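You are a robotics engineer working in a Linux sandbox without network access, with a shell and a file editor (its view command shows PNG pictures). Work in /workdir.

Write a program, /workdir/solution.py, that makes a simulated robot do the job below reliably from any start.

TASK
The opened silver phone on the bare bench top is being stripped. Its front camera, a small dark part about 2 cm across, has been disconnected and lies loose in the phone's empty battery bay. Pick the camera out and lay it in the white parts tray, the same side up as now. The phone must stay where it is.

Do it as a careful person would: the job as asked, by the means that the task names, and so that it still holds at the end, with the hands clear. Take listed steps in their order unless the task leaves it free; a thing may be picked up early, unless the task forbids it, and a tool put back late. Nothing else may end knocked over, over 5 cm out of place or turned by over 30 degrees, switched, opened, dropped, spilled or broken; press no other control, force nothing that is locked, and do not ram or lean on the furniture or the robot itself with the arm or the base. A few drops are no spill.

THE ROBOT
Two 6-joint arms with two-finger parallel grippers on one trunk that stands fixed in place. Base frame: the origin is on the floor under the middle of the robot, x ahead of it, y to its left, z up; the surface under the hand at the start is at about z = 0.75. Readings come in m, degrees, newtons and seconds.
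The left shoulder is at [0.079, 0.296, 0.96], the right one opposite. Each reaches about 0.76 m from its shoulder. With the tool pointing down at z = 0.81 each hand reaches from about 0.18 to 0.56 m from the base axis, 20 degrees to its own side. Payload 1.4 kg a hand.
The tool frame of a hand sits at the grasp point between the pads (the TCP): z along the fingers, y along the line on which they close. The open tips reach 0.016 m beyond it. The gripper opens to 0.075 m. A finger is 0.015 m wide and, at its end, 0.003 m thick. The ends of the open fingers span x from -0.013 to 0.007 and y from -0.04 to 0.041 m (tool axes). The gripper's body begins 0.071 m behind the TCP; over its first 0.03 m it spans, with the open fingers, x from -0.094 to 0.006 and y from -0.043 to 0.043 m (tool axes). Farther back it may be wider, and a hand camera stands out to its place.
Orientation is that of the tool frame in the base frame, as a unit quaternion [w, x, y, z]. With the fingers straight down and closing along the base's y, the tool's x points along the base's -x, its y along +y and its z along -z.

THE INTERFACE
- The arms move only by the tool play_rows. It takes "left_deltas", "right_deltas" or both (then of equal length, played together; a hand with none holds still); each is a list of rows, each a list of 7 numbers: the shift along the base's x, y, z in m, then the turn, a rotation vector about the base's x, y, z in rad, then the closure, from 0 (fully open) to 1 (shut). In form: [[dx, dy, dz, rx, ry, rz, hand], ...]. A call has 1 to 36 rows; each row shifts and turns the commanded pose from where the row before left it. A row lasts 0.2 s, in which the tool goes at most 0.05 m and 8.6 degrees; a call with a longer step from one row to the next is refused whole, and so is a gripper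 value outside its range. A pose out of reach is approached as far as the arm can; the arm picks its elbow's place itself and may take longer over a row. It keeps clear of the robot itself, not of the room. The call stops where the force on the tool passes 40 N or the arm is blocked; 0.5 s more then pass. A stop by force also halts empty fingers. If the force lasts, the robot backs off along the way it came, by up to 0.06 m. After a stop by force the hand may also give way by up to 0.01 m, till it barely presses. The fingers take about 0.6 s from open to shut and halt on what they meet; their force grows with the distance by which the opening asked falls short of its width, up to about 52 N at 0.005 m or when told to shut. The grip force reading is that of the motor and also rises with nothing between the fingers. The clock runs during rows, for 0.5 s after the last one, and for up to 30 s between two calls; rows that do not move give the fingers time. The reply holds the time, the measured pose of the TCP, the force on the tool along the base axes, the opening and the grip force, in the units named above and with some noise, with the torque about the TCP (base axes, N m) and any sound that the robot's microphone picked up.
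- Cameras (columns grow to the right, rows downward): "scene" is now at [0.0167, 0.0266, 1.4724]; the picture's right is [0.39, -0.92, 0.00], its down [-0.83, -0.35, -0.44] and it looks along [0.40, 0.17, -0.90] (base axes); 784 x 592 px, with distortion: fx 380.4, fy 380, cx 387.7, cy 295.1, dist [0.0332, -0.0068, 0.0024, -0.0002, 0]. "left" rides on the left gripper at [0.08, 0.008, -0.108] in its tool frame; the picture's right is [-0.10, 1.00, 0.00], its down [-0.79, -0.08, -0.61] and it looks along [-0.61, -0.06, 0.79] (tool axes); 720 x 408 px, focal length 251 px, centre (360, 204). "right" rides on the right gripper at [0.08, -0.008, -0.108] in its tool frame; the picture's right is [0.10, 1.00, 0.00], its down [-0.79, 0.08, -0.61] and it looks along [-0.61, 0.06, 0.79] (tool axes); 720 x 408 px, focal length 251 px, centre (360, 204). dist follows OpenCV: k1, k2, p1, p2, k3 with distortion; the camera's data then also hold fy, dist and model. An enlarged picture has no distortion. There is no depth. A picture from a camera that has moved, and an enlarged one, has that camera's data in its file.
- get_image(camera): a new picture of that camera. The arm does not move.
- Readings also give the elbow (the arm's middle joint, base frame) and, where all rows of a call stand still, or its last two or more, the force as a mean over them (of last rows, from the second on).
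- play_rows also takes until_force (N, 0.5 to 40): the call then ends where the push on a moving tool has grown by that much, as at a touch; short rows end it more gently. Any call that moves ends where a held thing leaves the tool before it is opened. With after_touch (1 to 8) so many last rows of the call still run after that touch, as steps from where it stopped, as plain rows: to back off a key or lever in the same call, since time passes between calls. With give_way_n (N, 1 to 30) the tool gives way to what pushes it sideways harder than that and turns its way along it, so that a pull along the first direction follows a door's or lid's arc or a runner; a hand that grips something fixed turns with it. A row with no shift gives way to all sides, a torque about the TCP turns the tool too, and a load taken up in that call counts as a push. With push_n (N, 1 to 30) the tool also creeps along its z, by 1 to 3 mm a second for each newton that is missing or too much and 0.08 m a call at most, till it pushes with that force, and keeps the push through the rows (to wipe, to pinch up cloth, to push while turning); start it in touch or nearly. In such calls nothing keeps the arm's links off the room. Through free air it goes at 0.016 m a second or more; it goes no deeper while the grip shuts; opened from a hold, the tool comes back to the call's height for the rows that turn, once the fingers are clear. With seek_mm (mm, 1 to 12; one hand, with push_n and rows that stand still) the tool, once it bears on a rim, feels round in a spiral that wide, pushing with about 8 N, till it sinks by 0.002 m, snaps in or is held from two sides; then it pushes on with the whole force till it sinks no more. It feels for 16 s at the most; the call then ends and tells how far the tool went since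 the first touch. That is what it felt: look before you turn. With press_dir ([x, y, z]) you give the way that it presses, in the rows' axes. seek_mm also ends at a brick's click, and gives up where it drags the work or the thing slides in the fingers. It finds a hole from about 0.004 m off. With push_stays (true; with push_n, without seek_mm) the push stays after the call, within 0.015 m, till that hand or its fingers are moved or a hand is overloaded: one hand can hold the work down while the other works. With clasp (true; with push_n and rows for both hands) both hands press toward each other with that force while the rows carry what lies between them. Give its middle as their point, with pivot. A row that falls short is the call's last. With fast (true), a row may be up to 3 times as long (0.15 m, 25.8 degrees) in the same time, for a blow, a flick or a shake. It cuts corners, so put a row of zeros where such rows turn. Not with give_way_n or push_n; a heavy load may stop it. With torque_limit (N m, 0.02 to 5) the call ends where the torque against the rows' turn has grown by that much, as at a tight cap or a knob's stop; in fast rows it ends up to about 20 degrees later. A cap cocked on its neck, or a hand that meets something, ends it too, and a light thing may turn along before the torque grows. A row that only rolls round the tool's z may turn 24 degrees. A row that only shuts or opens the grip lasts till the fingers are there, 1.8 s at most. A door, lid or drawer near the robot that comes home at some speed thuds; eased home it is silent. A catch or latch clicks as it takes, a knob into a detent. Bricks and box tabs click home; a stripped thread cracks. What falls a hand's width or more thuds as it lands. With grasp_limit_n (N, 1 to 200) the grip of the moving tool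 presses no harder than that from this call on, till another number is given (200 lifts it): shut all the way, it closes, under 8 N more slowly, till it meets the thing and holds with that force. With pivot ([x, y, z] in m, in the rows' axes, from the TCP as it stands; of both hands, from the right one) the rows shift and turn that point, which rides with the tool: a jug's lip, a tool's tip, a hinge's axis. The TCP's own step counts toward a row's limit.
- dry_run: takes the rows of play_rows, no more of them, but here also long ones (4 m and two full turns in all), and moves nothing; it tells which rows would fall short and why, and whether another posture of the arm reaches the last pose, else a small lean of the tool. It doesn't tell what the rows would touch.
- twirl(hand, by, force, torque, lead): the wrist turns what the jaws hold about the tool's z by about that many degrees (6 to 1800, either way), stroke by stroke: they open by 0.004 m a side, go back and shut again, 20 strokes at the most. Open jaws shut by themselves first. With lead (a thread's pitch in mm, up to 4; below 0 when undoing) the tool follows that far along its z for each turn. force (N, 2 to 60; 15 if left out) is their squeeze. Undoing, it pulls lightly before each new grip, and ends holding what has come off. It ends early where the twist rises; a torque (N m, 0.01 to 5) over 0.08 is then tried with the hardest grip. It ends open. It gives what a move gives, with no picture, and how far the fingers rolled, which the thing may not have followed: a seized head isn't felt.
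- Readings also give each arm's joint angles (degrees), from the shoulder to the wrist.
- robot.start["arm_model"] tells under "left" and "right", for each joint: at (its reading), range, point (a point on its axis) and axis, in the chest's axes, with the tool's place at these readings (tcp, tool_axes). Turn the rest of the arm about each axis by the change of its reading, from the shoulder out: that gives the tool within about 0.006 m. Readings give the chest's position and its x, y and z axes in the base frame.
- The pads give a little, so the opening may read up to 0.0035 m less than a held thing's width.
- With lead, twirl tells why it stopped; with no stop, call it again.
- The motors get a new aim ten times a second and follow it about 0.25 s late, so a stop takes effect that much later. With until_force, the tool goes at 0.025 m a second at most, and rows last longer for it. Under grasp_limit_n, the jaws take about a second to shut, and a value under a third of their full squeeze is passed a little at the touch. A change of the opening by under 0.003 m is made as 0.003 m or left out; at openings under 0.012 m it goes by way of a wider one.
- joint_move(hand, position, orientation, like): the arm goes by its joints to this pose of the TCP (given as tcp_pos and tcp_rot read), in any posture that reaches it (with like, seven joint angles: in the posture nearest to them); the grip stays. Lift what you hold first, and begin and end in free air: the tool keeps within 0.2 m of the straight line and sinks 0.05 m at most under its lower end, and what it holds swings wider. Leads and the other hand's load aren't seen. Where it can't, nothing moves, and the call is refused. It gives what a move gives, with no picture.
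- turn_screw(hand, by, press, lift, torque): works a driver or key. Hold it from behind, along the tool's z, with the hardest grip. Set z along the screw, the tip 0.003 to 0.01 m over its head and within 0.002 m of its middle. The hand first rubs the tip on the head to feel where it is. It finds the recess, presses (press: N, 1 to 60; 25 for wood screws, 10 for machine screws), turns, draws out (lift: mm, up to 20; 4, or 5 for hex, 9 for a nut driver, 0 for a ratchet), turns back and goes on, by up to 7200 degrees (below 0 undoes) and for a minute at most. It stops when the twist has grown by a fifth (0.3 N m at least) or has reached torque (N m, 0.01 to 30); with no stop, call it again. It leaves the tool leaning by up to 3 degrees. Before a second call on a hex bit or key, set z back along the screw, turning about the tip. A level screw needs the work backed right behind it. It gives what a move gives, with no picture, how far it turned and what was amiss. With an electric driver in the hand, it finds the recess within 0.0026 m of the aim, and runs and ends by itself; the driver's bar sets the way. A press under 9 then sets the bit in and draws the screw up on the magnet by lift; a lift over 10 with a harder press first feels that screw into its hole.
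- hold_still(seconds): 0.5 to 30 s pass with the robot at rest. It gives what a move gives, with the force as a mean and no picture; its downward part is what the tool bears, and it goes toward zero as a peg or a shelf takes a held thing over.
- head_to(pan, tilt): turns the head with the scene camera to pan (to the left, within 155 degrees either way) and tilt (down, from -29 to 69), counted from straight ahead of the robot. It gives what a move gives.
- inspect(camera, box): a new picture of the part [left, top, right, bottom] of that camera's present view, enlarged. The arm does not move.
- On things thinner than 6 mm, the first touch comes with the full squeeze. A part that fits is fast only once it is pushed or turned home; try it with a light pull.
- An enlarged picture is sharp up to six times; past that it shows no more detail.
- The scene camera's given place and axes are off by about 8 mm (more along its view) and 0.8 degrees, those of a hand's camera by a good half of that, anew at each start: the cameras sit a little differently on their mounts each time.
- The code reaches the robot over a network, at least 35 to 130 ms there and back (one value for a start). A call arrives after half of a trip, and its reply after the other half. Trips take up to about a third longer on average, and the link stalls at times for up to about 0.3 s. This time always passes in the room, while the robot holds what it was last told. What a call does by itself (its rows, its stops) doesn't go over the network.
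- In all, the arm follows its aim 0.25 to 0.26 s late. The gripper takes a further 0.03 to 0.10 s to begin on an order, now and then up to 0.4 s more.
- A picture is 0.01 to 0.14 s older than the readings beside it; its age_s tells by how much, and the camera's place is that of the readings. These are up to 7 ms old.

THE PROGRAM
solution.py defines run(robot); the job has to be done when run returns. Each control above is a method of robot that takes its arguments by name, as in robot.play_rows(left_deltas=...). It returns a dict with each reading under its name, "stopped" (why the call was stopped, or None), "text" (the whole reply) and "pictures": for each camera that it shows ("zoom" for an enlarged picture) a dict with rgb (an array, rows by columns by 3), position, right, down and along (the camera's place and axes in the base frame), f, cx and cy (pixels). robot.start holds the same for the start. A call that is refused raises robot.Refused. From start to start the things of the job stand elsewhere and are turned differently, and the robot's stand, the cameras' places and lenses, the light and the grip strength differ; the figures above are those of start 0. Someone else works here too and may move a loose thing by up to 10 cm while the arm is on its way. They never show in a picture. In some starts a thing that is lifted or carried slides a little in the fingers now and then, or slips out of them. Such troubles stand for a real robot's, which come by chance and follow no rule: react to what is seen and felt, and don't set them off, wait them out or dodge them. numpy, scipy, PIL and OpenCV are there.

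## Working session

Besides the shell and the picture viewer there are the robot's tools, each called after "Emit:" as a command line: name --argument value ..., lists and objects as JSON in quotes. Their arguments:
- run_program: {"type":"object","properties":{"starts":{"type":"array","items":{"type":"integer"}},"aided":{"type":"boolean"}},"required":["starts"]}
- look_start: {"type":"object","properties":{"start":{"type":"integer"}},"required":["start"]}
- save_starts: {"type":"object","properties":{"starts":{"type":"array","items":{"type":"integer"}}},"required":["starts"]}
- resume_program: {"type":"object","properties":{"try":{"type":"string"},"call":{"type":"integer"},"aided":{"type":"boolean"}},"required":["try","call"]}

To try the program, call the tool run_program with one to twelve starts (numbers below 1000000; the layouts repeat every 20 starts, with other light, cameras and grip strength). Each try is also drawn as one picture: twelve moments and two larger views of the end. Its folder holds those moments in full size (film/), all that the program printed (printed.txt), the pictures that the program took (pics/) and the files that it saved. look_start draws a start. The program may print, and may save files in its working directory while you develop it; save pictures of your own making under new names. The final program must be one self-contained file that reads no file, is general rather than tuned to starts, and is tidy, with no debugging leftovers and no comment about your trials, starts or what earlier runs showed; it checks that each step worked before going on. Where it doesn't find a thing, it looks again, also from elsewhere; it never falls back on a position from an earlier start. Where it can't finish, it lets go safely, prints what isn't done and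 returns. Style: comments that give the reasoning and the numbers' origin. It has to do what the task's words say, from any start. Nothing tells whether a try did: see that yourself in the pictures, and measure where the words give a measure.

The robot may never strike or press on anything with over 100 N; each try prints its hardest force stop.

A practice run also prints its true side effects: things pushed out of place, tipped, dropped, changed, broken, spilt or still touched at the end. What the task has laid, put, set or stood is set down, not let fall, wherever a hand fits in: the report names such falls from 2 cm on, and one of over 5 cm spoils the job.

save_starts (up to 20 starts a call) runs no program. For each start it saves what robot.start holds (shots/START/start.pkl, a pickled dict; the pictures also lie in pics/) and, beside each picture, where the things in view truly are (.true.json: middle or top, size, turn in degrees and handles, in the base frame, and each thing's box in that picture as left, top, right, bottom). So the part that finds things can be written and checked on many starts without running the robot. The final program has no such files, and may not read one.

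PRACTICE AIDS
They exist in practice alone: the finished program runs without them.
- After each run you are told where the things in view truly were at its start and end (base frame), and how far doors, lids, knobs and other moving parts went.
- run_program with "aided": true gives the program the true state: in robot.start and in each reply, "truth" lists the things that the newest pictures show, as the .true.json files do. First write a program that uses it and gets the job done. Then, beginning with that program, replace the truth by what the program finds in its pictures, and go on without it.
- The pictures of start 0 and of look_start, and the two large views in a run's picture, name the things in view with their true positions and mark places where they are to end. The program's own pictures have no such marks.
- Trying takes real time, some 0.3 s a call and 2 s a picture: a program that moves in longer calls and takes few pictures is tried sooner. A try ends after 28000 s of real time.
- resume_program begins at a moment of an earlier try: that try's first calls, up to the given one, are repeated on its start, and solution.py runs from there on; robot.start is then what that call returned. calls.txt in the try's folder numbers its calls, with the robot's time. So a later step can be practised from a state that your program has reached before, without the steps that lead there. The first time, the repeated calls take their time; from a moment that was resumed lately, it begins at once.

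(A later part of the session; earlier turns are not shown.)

View /workdir/pics/m.png

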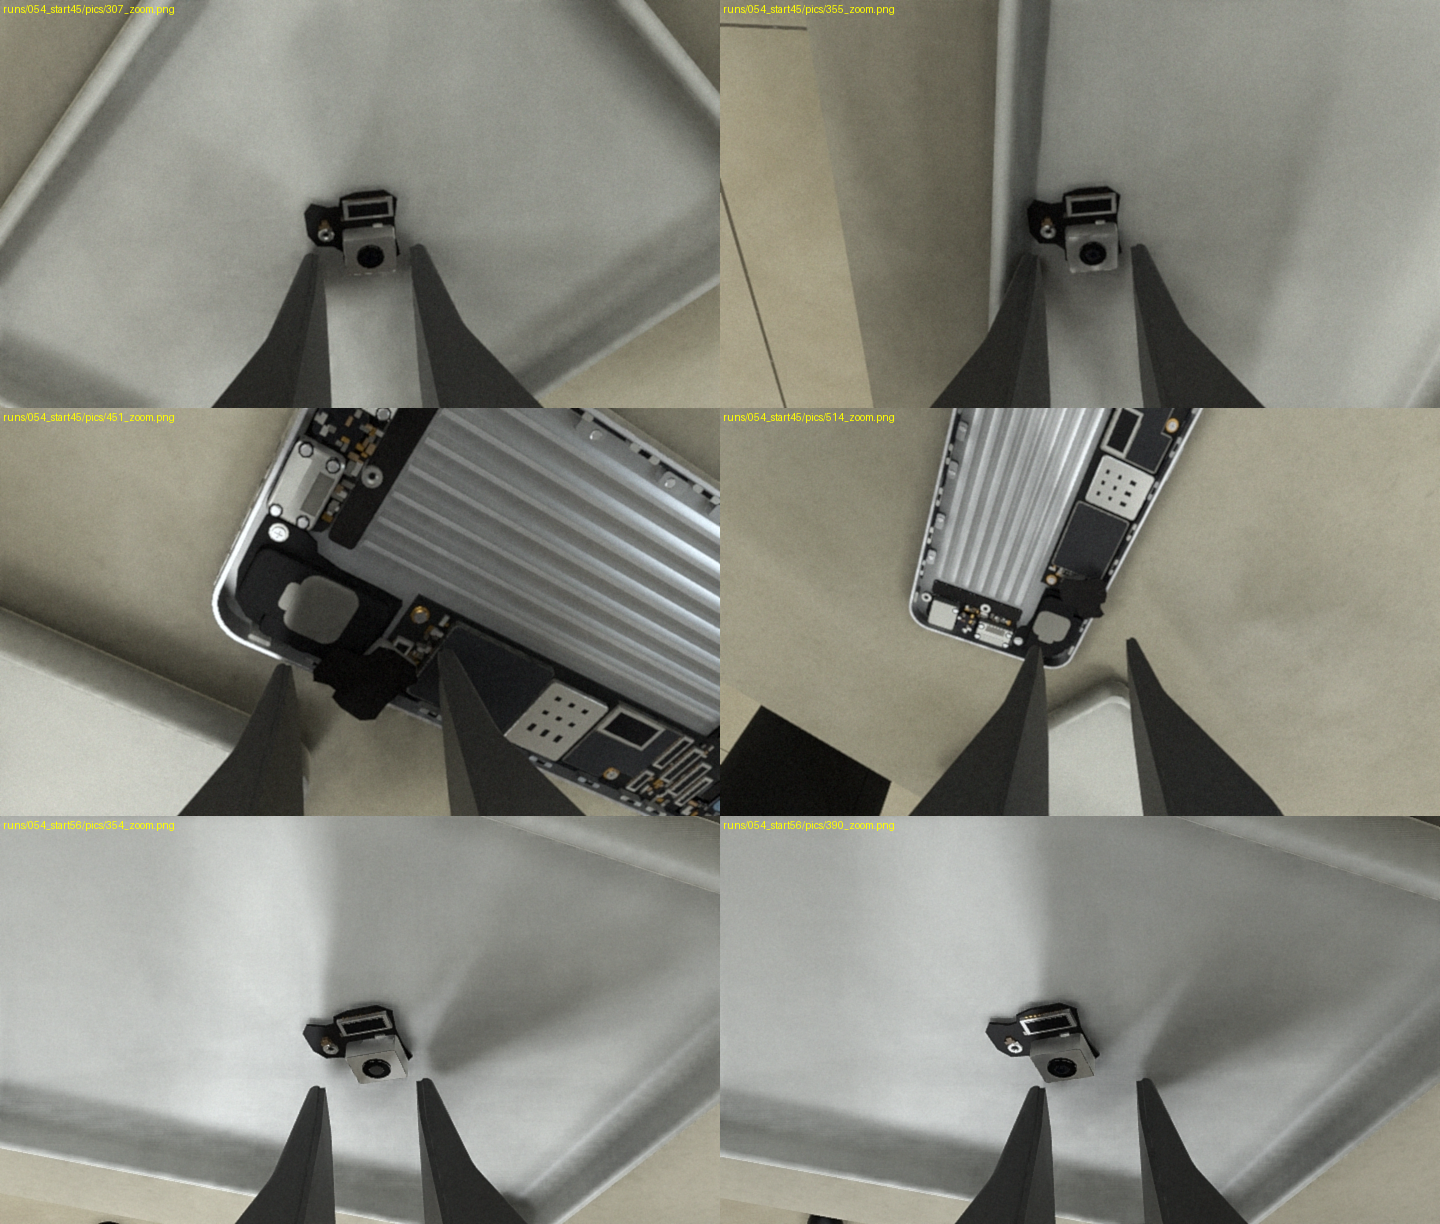

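```bash
cd /workdir && wc -l src/*.py && cat src/a_vision.py
```

```text
  474 src/a_vision.py
  217 src/b_arm.py
  397 src/c_job.py
   65 src/dev.py
   37 src/exp1.py
   11 src/exp10.py
   48 src/exp11.py
   23 src/exp2.py
   26 src/exp3.py
   16 src/exp4.py
   29 src/exp5.py
   38 src/exp6.py
   40 src/exp7.py
   10 src/exp8.py
   29 src/exp9.py
 1460 total
"""Lift the loose front camera out of the opened phone and lay it in the white parts tray.

The head camera finds phone, tray and part to about 2 cm.  The arm's readings are off by up to
1 cm and 6 degrees, and the part's cube is only 9 mm wide, so the last approach is steered by
the hand camera, which shows the part and the fingertips together; the height comes from a light
touch.  The job is a loop of look, pick, carry and set down.  It ends when a look with both hands
drawn back shows the part lens up in the tray, so a lost part or a moved tray is one more round.
A part that has fallen on its lens is first turned over on the bare bench.

Lengths are in m, forces in N and angles in rad; tilts, and what a comment marks so, are in degrees.
"""
import re
from collections import namedtuple
from itertools import islice, product

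import cv2
import numpy as np
from scipy.spatial import KDTree
from scipy.spatial.transform import Rotation

MM = 0.001
UP = np.array([0.0, 0.0, 1.0])

# The things, measured in enlarged pictures.  Heights count from the bench top.
BENCH_Z = 0.75                      # given; a touch finds the exact height
PHONE_SIZE = (0.138, 0.067)
BAY_SIZE = (0.087, 0.039)
BAY_AT = (-4.5 * MM, 9.5 * MM)      # from the phone's middle, toward its top and its left
BAY_FLOOR = 1 * MM
BOARD_TOP = 5 * MM                  # the boards and modules around the bay
PHONE_DETAIL = 2.8 * MM             # mean height of the chips and screws that pictures are matched by
TRAY_SIZE = (0.140, 0.110)
TRAY_FLOOR = 3 * MM
TRAY_RIM = 14 * MM
TRAY_WALL = 3 * MM                  # its thickness

# The part in mm, lens up: a cube with the lens, on a black flex that bears the connector and has
# a wing with a boss.  The origin is under the lens, x points away from the connector, y to the left.
FLEX = [(3.0, 5.8), (4.5, 4.8), (5.0, 0.0), (4.8, -3.2), (1.6, -5.0), (0.0, -6.6), (-0.5, -9.9),
        (-3.0, -11.3), (-7.9, -11.3), (-10.1, -9.9), (-9.0, -6.9), (-9.4, -4.8), (-10.9, -4.5),
        (-11.8, -1.8), (-11.8, 3.2), (-10.0, 5.8), (-4.8, 5.0)]
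CUBE_SIZE = (8.4, 9.4)
CUBE_HEIGHT = 4.0
LENS_RADIUS = 2.6
CONNECTOR_AT = (-8.3, 0.4)
CONNECTOR_SIZE = (4.0, 8.6)
BOSS_AT = (-3.0, -7.9)

# Marks for a match, by whether the lens is up.  They lie between what the part itself scores in the
# head camera's picture (from 0.73 and 0.45 on) and what the phone's own fittings do (up to 0.56 and 0.31).
LEAST_SCORE = {True: 0.64, False: 0.38}
PART_WINDOW = 0.036                 # holds the part in any turn about its lens

# The hand, from the robot's description.
FULL_OPENING = 0.075
FINGER_WIDTH = 15 * MM
TIP_THICKNESS = 3 * MM
STATED_TIP = np.array([7, 0, 16]) * MM      # tool frame: the fingers' corner that the hand camera faces
TIP_SIGHT = np.array([-0.073, 0.0, 0.124])  # from the hand camera to that corner
TIP_PIXEL = (360, 155)                      # where it shows
HAND_PICTURE = (720, 408)
ARM_RADIUS = 0.04                           # half a link's width

# A grip: the fingers' heading and the tips' place (mm) on the part, the least and the most that the
# pads then stand apart, and a handicap.  The fingers reach ahead of their tips, so only heading 0
# takes the cube's two free sides.  A part that sits askew reads up to 2.5 mm wider.
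Grip = namedtuple("Grip", "turn middle least_width width handicap")
EDGE_WIDTH = 14.5 * MM              # the least for a grip on the flex's edges; the cube's diagonal is less
FLEX_WIDTH = 16.3 * MM              # what such a grip reads when it is square
WING_AHEAD = -np.pi / 2
GRIP_FORCE = 12                     # a quarter of the full squeeze; the part weighs about a gram
FINGER_GAP = 4 * MM                 # beside the part, on the way down and on letting go
GRIP_PLAY = 2.8 * MM                # most sideways error; leaves over 1 mm of that gap
GRIP_RANGE = (-1.5 * MM, 4 * MM)    # along the heading: short of it lies the boss, past it the cube ends

# Tilts of the fingers.  From 6 degrees on, the same corner is lowest whatever the readings' error.
# More tilt gives more reach; at about 50 degrees the hand camera would meet the bench.
GRIP_TILTS = range(6, 31, 3)
RELEASE_TILTS = range(6, 40, 3)
TIPPING = 27                        # most that a held part is tipped up; its end then hangs 5 mm low

# Moving.
CARRY_HEIGHT = 0.035                # clears the tray's rim despite the readings' error, and no more
SHADOWLESS_HEIGHT = 0.15            # the fingers' own shadows no longer join them in the picture
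HOVER_HEIGHT = 0.04                 # clears the phone while only the head camera has placed it
LOW_HEIGHT = 0.022                  # from here on down, the tips creep
TRAY_MARGIN = 0.035                 # from the walls: the part reaches 14 mm, and places err by 2 cm
TRAIL = 7 * MM                      # how far the soft joints stay behind their aim
MOST_LEAD = 10 * MM                 # sideways; tips that trail more are stuck, and would drag what holds them
SLOW = 8 * MM                       # a row's length near things; in free air it is 20 mm
CREEP = 2 * MM                      # one step near a surface; against it, that adds under 1 N
FIRM_PUSH = 8                       # surely a touch: over twice what the joints' friction reads as
PARK = np.array([0.26, 0.31, 0.93])     # the left hand's rest, short of the bench and out of the view

# Turning the part over; see Job.turn_over.
STEEP_TILT = 42
BACK_TILT = -28                     # at -40 degrees the gripper's body would meet the bench
LOOSE_GRIP = 2
PIVOT_PUSH = 10                     # a loosely held part swings round at 5 to 7 N
MOST_DRAG = 14                      # once it has, the tips themselves rub on the bench and can jam
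RUN_UP = 0.05                       # the slanting way down to the turning place
# Circles (how far ahead, radius) that must be bare bench: for the fingers, then for the gripper's
# body, which hangs low 0.13 m ahead of the tips when they lean back.
TURNING_ROOM = np.array([(-0.03, 0.03), (0, 0.04), (0.05, 0.045), (0.11, 0.055), (0.16, 0.055)])

# Looking.
WORK_AREA = np.array([0.45, 0.0]), np.array([0.25, 0.42])   # middle and half size of the hands' reach
HEAD_ANGLES = ((0, 58), (-20, 62), (20, 66))                # degrees; each shows that area
ROUNDS = 16                         # one does the job, one checks it; each fall can cost four more

Found = namedtuple("Found", "xy yaw score")
Box = namedtuple("Box", "xy yaw size")
Part = namedtuple("Part", "xy yaw lens_up")


# ---------------------------------------------------------------- geometry

def turn(vector):
    return Rotation.from_rotvec(vector).as_matrix()


def turn_between(start, end):
    return Rotation.from_matrix(end @ start.T).as_rotvec()


def flat_turn(yaw):
    return turn(yaw * UP)[:2, :2]


def rectangle(size, middle=(0.0, 0.0)):
    return np.array([(1, 1), (1, -1), (-1, -1), (-1, 1)]) * np.array(size) / 2 + middle


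def circle(radius, middle=(0.0, 0.0)):
    angles = np.linspace(0, 2 * np.pi, 24, endpoint=False)
    return radius * np.column_stack([np.cos(angles), np.sin(angles)]) + middle


def margin_inside(xy, box):
    """How far a point lies inside a box; negative outside."""
    local = flat_turn(box.yaw).T @ (xy - box.xy)
    return float(np.min(np.array(box.size) / 2 - np.abs(local)))


# ---------------------------------------------------------------- pictures

class View:
    """A picture with its camera."""

    def __init__(self, picture):
        self.picture = picture
        self.rgb = np.ascontiguousarray(picture["rgb"])
        self.size = np.array(self.rgb.shape[1::-1])
        self.position = np.array(picture["position"], float)
        self.axes = np.array([picture[name] for name in ("right", "down", "along")], float)
        self.focal = np.array([picture["f"], picture.get("fy") or picture["f"]])
        self.middle = np.array([picture["cx"], picture["cy"]])
        self.dist = picture.get("dist")

    def turned(self, rotation, pivot):
        """The same picture, its camera turned about a point."""
        view = View(self.picture)
        view.position = pivot + rotation @ (self.position - pivot)
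        view.axes = self.axes @ rotation.T
        return view

    def project(self, points):
        local = (points - self.position) @ self.axes.T
        depth = np.maximum(local[..., 2], 1e-3)
        x, y = local[..., 0] / depth, local[..., 1] / depth
        if self.dist is not None:
            k1, k2, p1, p2, k3 = self.dist
            r2 = np.minimum(x * x + y * y, 3.0)     # the polynomial only holds within the picture
            gain = 1 + r2 * (k1 + r2 * (k2 + r2 * k3))
            x, y = (x * gain + 2 * p1 * x * y + p2 * (r2 + 2 * x * x),
                    y * gain + p1 * (r2 + 2 * y * y) + 2 * p2 * x * y)
        return np.stack([x, y], -1) * self.focal + self.middle

    def rays(self, pixels):
        """Lines of sight; for pictures without distortion."""
        return self.axes[2] + (pixels - self.middle) / self.focal @ self.axes[:2]

    def slope(self, xy, z):
        """Parallax in a plan of height z: how far a point at xy seems shifted per unit it is higher."""
        return (xy - self.position[:2]) / (self.position[2] - z)


def enlarge(robot, camera, size, pixel, zoom):
    """A new picture of the part around a pixel, kept inside the camera's view of this size."""
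    half = np.array(size) / (2 * zoom)
    middle = np.clip(pixel, half, size - half)
    box = np.round(np.append(middle - half, middle + half)).astype(int).tolist()
    return View(robot.inspect(camera=camera, box=box)["pictures"]["zoom"])


class Plan:
    """A view redrawn as a map of a level plane: columns follow x, rows follow y."""

    def __init__(self, view, xy, z, half, step):
        counts = np.ceil(np.broadcast_to(half, 2) / step).astype(int)
        self.corner, self.step = xy - counts * step, step
        grid = np.stack(np.meshgrid(*(np.arange(2 * n + 1) for n in counts)), -1)
        places = self.place(grid)
        pixels = view.project(np.dstack([places, np.full(places.shape[:2], z)])) - 0.5
        self.seen = np.all((pixels >= 0) & (pixels <= view.size - 1), -1)
        # Where the picture is finer than the map, blur it first, so that it does not alias.
        scale = view.focal[0] * step / np.linalg.norm(np.append(xy, z) - view.position)
        source = cv2.GaussianBlur(view.rgb, (0, 0), max(0.35 * scale, 0.3))
        self.rgb = cv2.remap(source, pixels.astype(np.float32), None, cv2.INTER_LINEAR,
                             borderMode=cv2.BORDER_REPLICATE)

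    def place(self, pixels):
        return self.corner + np.asarray(pixels) * self.step


def paint(canvas, outline, step, value):
    """Fill an outline that is given about the canvas's middle."""
    pixels = outline / step + canvas.shape[0] // 2
    cv2.fillPoly(canvas, [np.round(pixels * 16).astype(np.int32)], value, cv2.LINE_AA, 4)


def best_fit(plan, scores_at, yaws):
    """The place and turn with the highest score; scores_at(yaw) gives a map of the plan's size."""
    best = Found(None, 0.0, -np.inf)
    for yaw in yaws:
        _, score, _, pixel = cv2.minMaxLoc(scores_at(yaw))
        if score > best.score:
            best = Found(plan.place(pixel), yaw, score)
    return best


def against_bench(plan):
    """Masks of what is less yellow than the beige bench, and of what is much darker.

    Both are ratios to the plan's median, which is bench, so exposure and colour cast drop out.
    The log of blue over red is higher by 0.12 on the tray and by 0.2 on the phone.
    """
    logs = np.log(cv2.GaussianBlur(plan.rgb.astype(np.float32), (0, 0), 1.0) + 5)
    blueness, brightness = logs[..., 2] - logs[..., 0], logs.mean(-1)
    dark = brightness < np.percentile(brightness[plan.seen], 70) - 0.65
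    bench_blueness = np.percentile(blueness[plan.seen & ~dark], 30)
    return blueness > bench_blueness + 0.065, dark


def find_box(plan, evidence, size, least_score):
    """The box with most evidence (-1 to 1) inside it and least in a 15 mm band around it, or None.

    A thing in full view scores about 0.85, and half of that with half of it hidden.
    """
    evidence = np.where(plan.seen, evidence, 0).astype(np.float32)
    outer_size = np.array(size) + 0.03
    width = int(np.hypot(*outer_size) / plan.step) | 1

    def scores_at(yaw):
        inner, outer = np.zeros((2, width, width), np.uint8)
        paint(inner, rectangle(size) @ flat_turn(yaw).T, plan.step, 255)
        paint(outer, rectangle(outer_size) @ flat_turn(yaw).T, plan.step, 255)
        band = cv2.subtract(outer, inner)
        kernel = (inner / inner.sum() - band / band.sum()) / 2
        return cv2.filter2D(evidence, -1, kernel.astype(np.float32), borderType=cv2.BORDER_CONSTANT)

    fit = best_fit(plan, scores_at, np.radians(np.arange(-90, 90, 3)))
    return Box(fit.xy, fit.yaw, size) if fit.score > least_score else None


def find_phone(view, xy, half):
    """The phone: a grey rectangle on bare bench, part dark boards and part bright metal."""
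    plan = Plan(view, xy, BENCH_Z + PHONE_DETAIL, half, 2 * MM)
    grey, dark = against_bench(plan)
    dark_share = cv2.blur(dark.astype(np.float32), (25, 25))
    mixed = (dark_share > 0.03) & (dark_share < 0.8)
    return find_box(plan, np.where(grey, mixed * 1.0, -1.0), PHONE_SIZE, 0.6)


def find_bay(view, phone):
    """The battery bay: of its two possible places in the phone, the brighter one."""
    bays = [Box(phone.xy + flat_turn(yaw) @ BAY_AT, yaw, BAY_SIZE) for yaw in (phone.yaw, phone.yaw + np.pi)]
    plan = Plan(view, phone.xy, BENCH_Z + BAY_FLOOR, PHONE_SIZE[0] / 2, 1 * MM)

    def brightness(bay):
        mask = np.zeros(plan.seen.shape, np.uint8)
        paint(mask, bay.xy - phone.xy + rectangle(BAY_SIZE) @ flat_turn(bay.yaw).T, plan.step, 255)
        return plan.rgb[mask > 0].mean()

    return max(bays, key=brightness)


def find_tray(view, xy, half, arm_points=(), least_score=0.6):
    """The tray: a white rectangle on bare bench.  Dark things and the white arm do not count."""
    z = BENCH_Z + TRAY_RIM / 2
    plan = Plan(view, xy, z, half, 2 * MM)
    places = plan.place(np.stack(np.indices(plan.seen.shape)[::-1], -1))
    for point in arm_points:
        scale = (view.position[2] - z) / (view.position[2] - point[2])
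        shadow = view.position + scale * (point - view.position)
        plan.seen &= np.linalg.norm(places - shadow[:2], axis=-1) > scale * ARM_RADIUS
    grey, dark = against_bench(plan)
    return find_box(plan, np.where(grey, 1.0, -1.0) * ~dark, TRAY_SIZE, least_score)


def find_clutter(view):
    """Points of all that is not bare bench and is bigger than the part."""
    plan = Plan(view, WORK_AREA[0], BENCH_Z, WORK_AREA[1] + 0.05, 4 * MM)
    grey, dark = against_bench(plan)
    clutter = cv2.morphologyEx((grey | dark | ~plan.seen).astype(np.uint8), cv2.MORPH_OPEN, np.ones((7, 7)))
    return KDTree(plan.place(np.argwhere(clutter)[:, ::-1]))


def part_points(points, yaw, lens_up):
    """Points of the part (mm) as offsets on the bench; lying on its lens, it shows mirrored."""
    return np.array(points) * (1, 1 if lens_up else -1) @ flat_turn(yaw).T * MM


def draw_part(layers, yaw, lens_up, slope, step):
    """How layers of the part (outline, height, shade) show in a plan of the floor that it lies on."""
    canvas = np.zeros((int(PART_WINDOW / step) | 1,) * 2, np.uint8)
    for outline, height, shade in layers:
        paint(canvas, part_points(outline, yaw, lens_up) + height * MM * slope, step, shade)
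    return canvas.astype(np.float32)


def face_scorer(plan, slope):
    """The mean of two normalised correlations with the drawn part: of all of it, which tells its turn,
    and of the cube's top, which changes little when it leans.  Both leave out the lens's glint."""
    shades = np.log(plan.rgb.mean(-1, dtype=np.float32) + 15)       # logs tame the metal's glare
    shades -= shades.mean()
    face = [(FLEX, 0.3, 0),
            (rectangle(CONNECTOR_SIZE, CONNECTOR_AT), 1.3, 180),
            (rectangle(np.array(CONNECTOR_SIZE) - 1.5, CONNECTOR_AT), 1.3, 0),
            (circle(1.1, BOSS_AT), 0.8, 160),
            *((rectangle(CUBE_SIZE), height, 130) for height in np.linspace(0.4, CUBE_HEIGHT, 6)),
            (rectangle(CUBE_SIZE), CUBE_HEIGHT, 210),
            (circle(LENS_RADIUS), CUBE_HEIGHT + 0.2, 0)]
    glint = circle(0.55 * LENS_RADIUS), CUBE_HEIGHT, 0

    def correlate(layers, yaw):
        mask = draw_part([(outline, height, 255) for outline, height, _ in layers] + [glint],
                         yaw, True, slope, plan.step) > 127
        drawn = draw_part(face, yaw, True, slope, plan.step)
        drawn = mask * (drawn - drawn[mask].mean())
        weights = mask / np.float32(mask.sum())
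        spread = cv2.filter2D(shades ** 2, -1, weights) - cv2.filter2D(shades, -1, weights) ** 2
        # The floor under the spread keeps faint stains on a blank surface from scoring.
        return cv2.filter2D(shades, -1, drawn) / np.sqrt(np.maximum(spread, 0.05) * mask.sum() * np.sum(drawn ** 2))

    top_scores = correlate([(circle(min(CUBE_SIZE) / 2 - 0.3), CUBE_HEIGHT, 255)], 0)
    return lambda yaw: (top_scores + correlate(face, yaw)) / 2


def back_scorer(plan, slope):
    """The part's back is plain, and the ground may be lighter or darker.  So the score is the share of
    its outline that has an edge along it, less the share of its inside that has any edge."""

    def edges(shades):
        """Their squared steepness (per mm), and the same split by twice their angle, which drops the sign."""
        shades = cv2.GaussianBlur(shades, (0, 0), 0.5 * MM / plan.step)
        x, y = (cv2.Sobel(shades, -1, *axis, scale=MM / plan.step / 8) for axis in ((1, 0), (0, 1)))
        return np.array([x * x + y * y, x * x - y * y, 2 * x * y])

    seen = edges(np.log(plan.rgb.mean(-1, dtype=np.float32) + 30))
    seen /= seen[0] + 0.075 ** 2        # a step of 10 % in brightness counts half; grain makes less
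    edge_width = cv2.getStructuringElement(cv2.MORPH_ELLIPSE, (int(3.6 * MM / plan.step) | 1,) * 2)

    def scores_at(yaw):
        shape = draw_part([(FLEX, CUBE_HEIGHT, 255)], yaw, False, slope, plan.step)
        drawn = edges(shape)
        inside = (cv2.erode(shape, edge_width) > 127).astype(np.float32)
        kernels = -inside / inside.sum(), *drawn[1:] / drawn[0].sum()
        return sum(cv2.filter2D(layer, -1, kernel) for layer, kernel in zip(seen, kernels))

    return scores_at


def match_part(view, lens_up, spot, radius, yaws, step):
    border = int(PART_WINDOW / step) // 2
    plan = Plan(view, spot[:2], spot[2], radius + border * step, step)
    slope = view.slope(spot[:2], spot[2])
    scores_at = (face_scorer if lens_up else back_scorer)(plan, slope)
    return best_fit(plan, lambda yaw: np.pad((scores_at(yaw) * plan.seen)[border:-border, border:-border], border),
                    yaws)


def fit_part(view, lens_up, spot, radius, yaw=0.0, swing=180):
    """The best match within radius of a spot and swing degrees of yaw: first coarsely, then finely."""
    fit = match_part(view, lens_up, spot, radius, yaw + np.radians(np.arange(-swing, swing, 10)), 0.5 * MM)
    return match_part(view, lens_up, np.append(fit.xy, spot[2]), 3 * MM,
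                      fit.yaw + np.radians(np.arange(-10, 11, 2)), 0.15 * MM)


def find_part(view, xy, radius):
    """The part in a head picture, lens up or else lens down; None if neither passes its mark."""
    for lens_up, least_score in LEAST_SCORE.items():
        fit = fit_part(view, lens_up, np.append(xy, BENCH_Z + BAY_FLOOR), radius)
        if fit.score > least_score:
            return Part(fit.xy, fit.yaw, lens_up)
    return None


def find_fingertips(view, tcp, rotation, opening):
    """The point midway between the fingertips in the tool frame, as the hand camera sees it.

    The camera sits some mm off its stated place; measuring tips and part from the same wrong
    place cancels that.  The fingers must stand before a light ground.  Their tips give the
    direction, and the known opening gives the distance.
    """
    grey = cv2.GaussianBlur(cv2.cvtColor(view.rgb, cv2.COLOR_RGB2GRAY), (0, 0), 1.0)
    level = 0.6 * np.percentile(grey, 5) + 0.4 * np.percentile(grey, 60)
    patches = cv2.connectedComponents((grey < level).astype(np.uint8))[1]
    rows, columns = np.nonzero(patches)
    patch = patches[rows, columns]
    rays = view.rays(np.column_stack([columns, rows]) + 0.5) @ rotation
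    # Angle in the tool's xz plane (it grows toward the tips), and sideways offset per distance.
    angle = np.arctan2(rays[:, 0], rays[:, 2])
    offset = rays[:, 1] / np.hypot(rays[:, 0], rays[:, 2])
    eye = (view.position - tcp) @ rotation
    stated = STATED_TIP - eye
    distance, stated_angle = np.hypot(stated[0], stated[2]), np.arctan2(stated[0], stated[2])
    tips = []
    for side in (-1, 1):
        near = ((np.abs(offset * distance - stated[1] - side * opening / 2) < 0.018)
                & (np.abs(angle - stated_angle) * distance < 0.018))
        if near.sum() < 100:
            return None
        near &= patch == np.bincount(patch[near]).argmax()      # the finger, not a shadow beside it
        end = np.sort(angle[near])[-3]
        last = near & (angle > end - 1 * MM / distance)
        if np.ptp(offset[last]) * distance > 2 * TIP_THICKNESS:
            return None
        tips.append((end, offset[last].mean()))
    (end_a, offset_a), (end_b, offset_b) = tips
    measured = (opening + TIP_THICKNESS) / (offset_b - offset_a)
    if abs(end_a - end_b) * distance > 2 * MM or abs(measured - distance) > 0.03:     # 5 times its usual error
        return None
    end = (end_a + end_b) / 2
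    return eye + measured * np.array([np.sin(end), (offset_a + offset_b) / 2, np.cos(end)])


def phone_features(view, xy, half):
    """SIFT features in a plan of the phone: their places and their descriptors."""
    plan = Plan(view, xy, BENCH_Z + PHONE_DETAIL, half, 0.3 * MM)
    points, descriptors = cv2.SIFT_create(contrastThreshold=0.03).detectAndCompute(
        cv2.cvtColor(plan.rgb, cv2.COLOR_RGB2GRAY), plan.seen.astype(np.uint8))
    return plan.place(np.reshape([point.pt for point in points], (-1, 2))), descriptors


def locate_camera(view, phone, features):
    """A hand camera's true turn (as a correction of the read one) and place, from the phone.

    features are the phone's as the head camera saw them; the result is in that camera's frame.
    """
    known, known_descriptors = features
    places, descriptors = phone_features(view, phone.xy, 0.11)
    if min(len(places), len(known)) < 20:
        return None
    pairs = np.array([(best.queryIdx, best.trainIdx) for best, second
                      in cv2.BFMatcher().knnMatch(known_descriptors, descriptors, k=2)
                      if best.distance < 0.8 * second.distance])
    if len(pairs) < 20:
        return None
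    known, places = known[pairs[:, 0]], places[pairs[:, 1]]
    _, agree = cv2.findHomography(known, places, cv2.RANSAC, 1.2 * MM)
    if agree is None or agree.sum() < 20:
        return None
    known, places = (np.insert(points[agree.ravel() > 0], 2, BENCH_Z + PHONE_DETAIL, axis=1)
                     for points in (known, places))
    if np.linalg.eigvalsh(np.cov(known[:, :2].T))[0] < 0.012 ** 2:      # a narrow strip leaves the tilt open
        return None
    _, vector, shift = cv2.solvePnP(
        known, (view.project(places) - view.middle) / view.focal, np.eye(3), None,
        cv2.Rodrigues(view.axes)[0], -view.axes @ view.position[:, None], True)
    axes = turn(vector.ravel())
    if np.linalg.norm(turn_between(view.axes, axes)) > np.radians(12):      # twice the stated error
        return None
    return axes.T @ view.axes, -axes.T @ shift.ravel()
```

```bash
cd /workdir && cat src/b_arm.py
```

```text
# ---------------------------------------------------------------- arms

class Setback(Exception):
    """A step did not work.  The job draws back, looks again and begins a new round."""


def attitude(yaw, tilt):
    """Fingers down and closing across the heading yaw; the tilt, in degrees, points them ahead."""
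    return turn(yaw * UP) @ turn([0, -np.radians(tilt), 0]) @ np.diag([-1.0, 1.0, -1.0])


def heading(vector):
    return np.arctan2(vector[1], vector[0])


def direction(yaw):
    return np.array([np.cos(yaw), np.sin(yaw), 0.0])


def wrap(angle):
    return heading(direction(angle))


def fell_short(text):
    """Whether a reply tells of a pose out of reach, unless it was missed by only a few degrees."""
    short = re.search(r"short by (\S+) m and (\S+) degrees", text)
    return "out of reach" in text and not (short and float(short[1]) < 1 * MM and float(short[2]) < 5)


class Linkage:
    """An arm's joints as the robot states them, to plan reach and to know where the links are."""

    def __init__(self, start, hand):
        model = start["arm_model"][hand]
        chest, origin = np.array(start["chest axes"]), np.array(start["chest position"])
        self.real_joints = np.any(model["axis"], axis=1)
        self.joints = np.radians(model["at"])[self.real_joints]
        self.limits = np.radians(model["range"])[self.real_joints]
        self.points = np.array(model["point"])[self.real_joints] @ chest + origin
        self.axes = np.array(model["axis"])[self.real_joints] @ chest
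        self.tcp = np.array(model["tcp"]) @ chest + origin
        self.rotation = Rotation.from_matrix((model["tool_axes"] @ chest).T).as_matrix()

    def pose(self, joints):
        """The TCP, the tool's rotation, and a point and the direction of each joint's axis."""
        rotation, shift, points, axes = np.eye(3), np.zeros(3), [], []
        steps = turn(self.axes * (joints - self.joints)[:, None])
        for point, axis, step in zip(self.points, self.axes, steps):
            points.append(rotation @ point + shift)
            axes.append(rotation @ axis)
            shift, rotation = shift + rotation @ (point - step @ point), rotation @ step
        return rotation @ self.tcp + shift, rotation @ self.rotation, np.array(points), np.array(axes)

    def reaches(self, tcp, rotation):
        """Whether a pose can be taken, 7 degrees clear of the joints' ends (by Newton's method)."""
        limits = self.limits + np.radians([7, -7])
        limits[2, 0] = np.radians(25)       # a straighter elbow is too coarse for fine work
        joints = self.joints
        for _ in range(40):
            at, turned, points, axes = self.pose(joints)
            error = np.append(tcp - at, turn_between(turned, rotation))
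            if np.abs(error).max() < 1e-4:
                return True
            jacobian = np.hstack([np.cross(axes, at - points), axes])
            step = np.linalg.solve(jacobian @ jacobian.T + 1e-6 * np.eye(6), jacobian @ error)
            joints = np.clip(joints + step * min(1, 0.4 / np.abs(step).max()), *limits.T)
        return False


class Arm:
    """One arm, steered by the point between its fingertips, in the frame of its own readings."""

    def __init__(self, robot, hand):
        self.robot, self.hand = robot, hand
        self.linkage = Linkage(robot.start, hand)
        self.tip_in_tool = STATED_TIP
        self.skew = np.eye(3)           # true attitude = skew @ read attitude
        self.offset = np.zeros(3)       # a place in the readings, less that place by the head camera
        self.closure = 0.0
        self.friction = 1.5             # N; the push that is read while the hand sinks freely
        self.read(robot.start)
        self.aim = self.tcp, self.rotation

    def read(self, reply):
        w, x, y, z = reply[f"{self.hand}_tcp_rot"]
        self.rotation = Rotation.from_quat([x, y, z, w]).as_matrix()
        self.tcp = np.array(reply[f"{self.hand}_tcp_pos"])
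        self.joints = np.radians(reply[f"{self.hand}_joint angles"])[self.linkage.real_joints]
        self.opening = reply[f"{self.hand}_opening"]
        force = reply[f"{self.hand}_wrist_force"]
        self.drag, self.push = np.hypot(*force[:2]), force[2]

    @property
    def tip(self):
        return self.tcp + self.rotation @ self.tip_in_tool

    @property
    def aimed_tip(self):
        return self.aim[0] + self.aim[1] @ self.tip_in_tool

    @property
    def holding(self):
        return self.closure == 1.0 and self.opening > 2 * MM

    def outward(self, place):
        """The heading from the shoulder to a place; the wrist is then in the middle of its range."""
        return heading(place[:2] - self.linkage.points[0, :2])

    def can_work(self, spot, rotation):
        """Whether the fingertips reach a spot and the air above it, with 12 mm to spare."""
        tcp = spot + 0.012 * direction(self.outward(spot)) - rotation @ self.tip_in_tool
        return all(self.linkage.reaches(tcp + rise * UP, rotation) for rise in (HOVER_HEIGHT, -TRAIL))

    def outline(self):
        """Points along the arm, from the shoulder to the gripper's body."""
        corners = np.vstack([self.linkage.pose(self.joints)[2], self.tcp - 0.08 * self.rotation[:, 2]])
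        return np.linspace(corners[:-1], corners[1:], 8).reshape(-1, 3)

    def play(self, rows, **options):
        for first in range(0, len(rows), 36):
            reply = self.robot.play_rows(**{f"{self.hand}_deltas": rows[first:first + 36]}, **options)
            self.read(reply)
            if reply["stopped"] or fell_short(reply["text"]):
                self.aim = self.tcp, self.rotation
                raise Setback(f"the {self.hand} arm: {reply['stopped'] or 'out of reach'}")

    def move(self, tip, rotation, step=0.02):
        """Aim the fingertips at a place, along a straight line.  They trail by up to 1 cm."""
        tcp = tip - rotation @ self.tip_in_tool
        shift, swing = tcp - self.aim[0], turn_between(self.aim[1], rotation)
        count = int(max(np.linalg.norm(shift) / step, np.linalg.norm(swing) / (3.5 * step))) + 1
        self.aim = tcp, rotation
        self.play([[*(np.append(shift, swing) / count).tolist(), self.closure]] * count)

    def hover(self, place):
        self.move(place.spot + CARRY_HEIGHT * UP, attitude(place.yaw, place.tilt))

    def creep(self, xy, rise):
        """One small step up or down that also takes out half of the sideways error from xy."""
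        lead = (self.aimed_tip - self.tip)[:2] + 0.5 * (xy - self.tip[:2])
        lead /= max(np.linalg.norm(lead) / MOST_LEAD, 1)
        self.move(np.append(self.tip[:2] + lead, self.aimed_tip[2] + rise), self.aim[1])

    def ease_off(self):
        """Take back the aim's lead, so that the tips neither press nor drag."""
        self.move(np.append(self.tip[:2], max(self.tip[2], self.aimed_tip[2])), self.aim[1], step=SLOW)

    def rise(self, height):
        """Straight up, creeping while the tips are between the phone's or the tray's walls."""
        start = self.tip
        self.ease_off()
        while self.tip[2] < start[2] + min(height, 0.01):
            self.creep(start[:2], 2 * CREEP if self.tip[2] < start[2] + 1 * MM else CREEP)
        if height > 0.01:
            self.move(self.aimed_tip + (start[2] + height - self.tip[2]) * UP, self.aim[1], step=SLOW)

    def lower(self, spot, height):
        """Sink toward a spot till the tips are this high over it (False) or touch something (True).

        The joints' friction alone reads as up to 3 N and can hold the tips for four steps, so a touch
        needs both signs: the tips stay put (three steps are enough at the expected height), and the
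        force is well over that of free sinking.  At 0.45 N per mm the push is then 3 to 5 N.  The idle
        steps are taken back: the tips stay down, but no longer slide ahead when the fingers move.
        """
        lowest, stalled = self.tip[2], 0
        while self.tip[2] > spot[2] + height:
            self.creep(spot[:2], -CREEP)
            stalled += 1
            if self.tip[2] < lowest - 1 * MM:
                lowest, stalled = self.tip[2], 0
                self.friction += 0.3 * (self.push - self.friction)
            stuck = stalled >= (3 if self.tip[2] < spot[2] + 1 * MM else 5)
            if stuck and self.push > self.friction + 2 or self.push > FIRM_PUSH:
                self.move(self.aimed_tip + max(stalled, 3) * CREEP * UP, self.aim[1])
                return True
        return False

    def touch_down(self, spot):
        if not self.lower(spot, -0.025):
            raise Setback("the fingertips found no surface")

    def drag_down(self, ahead):
        """Sink on a slant, so that what touches the bench first is left behind, till the push is firm."""
        for _ in range(45):
            self.move(self.aimed_tip + CREEP * (1.5 * ahead - UP), self.aim[1])
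            if self.push > PIVOT_PUSH or self.drag > MOST_DRAG:
                return self.ease_off()
        raise Setback("the fingertips found no surface")

    def open_to(self, opening):
        self.closure = 1 - opening / FULL_OPENING
        self.play([[0] * 6 + [self.closure]] * 2)

    def let_go(self):
        self.open_to(self.opening + 2 * FINGER_GAP)

    def shut(self, force=GRIP_FORCE):
        self.closure = 1.0
        self.play([[0] * 6 + [self.closure]] * 2, grasp_limit_n=force)

    def grip_and_lift(self, grip):
        """The opening tells whether the part is held; a leaning one may be caught by its flex."""
        before = self.opening
        self.shut()
        if not (grip.least_width < self.opening < grip.width + 2.5 * MM or abs(self.opening - FLEX_WIDTH) < 1 * MM):
            # A finger that stood on the phone takes it back as far as it dragged it.
            self.open_to(max(before, self.opening + 2 * FINGER_GAP))
            raise Setback("the fingers did not close on the part")
        self.rise(CARRY_HEIGHT)
        if not self.holding:
            raise Setback("the part slipped out of the fingers")

    def look(self, zoom):
        """The hand camera's picture around the fingertips."""
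        return enlarge(self.robot, self.hand, HAND_PICTURE, TIP_PIXEL, zoom)
```

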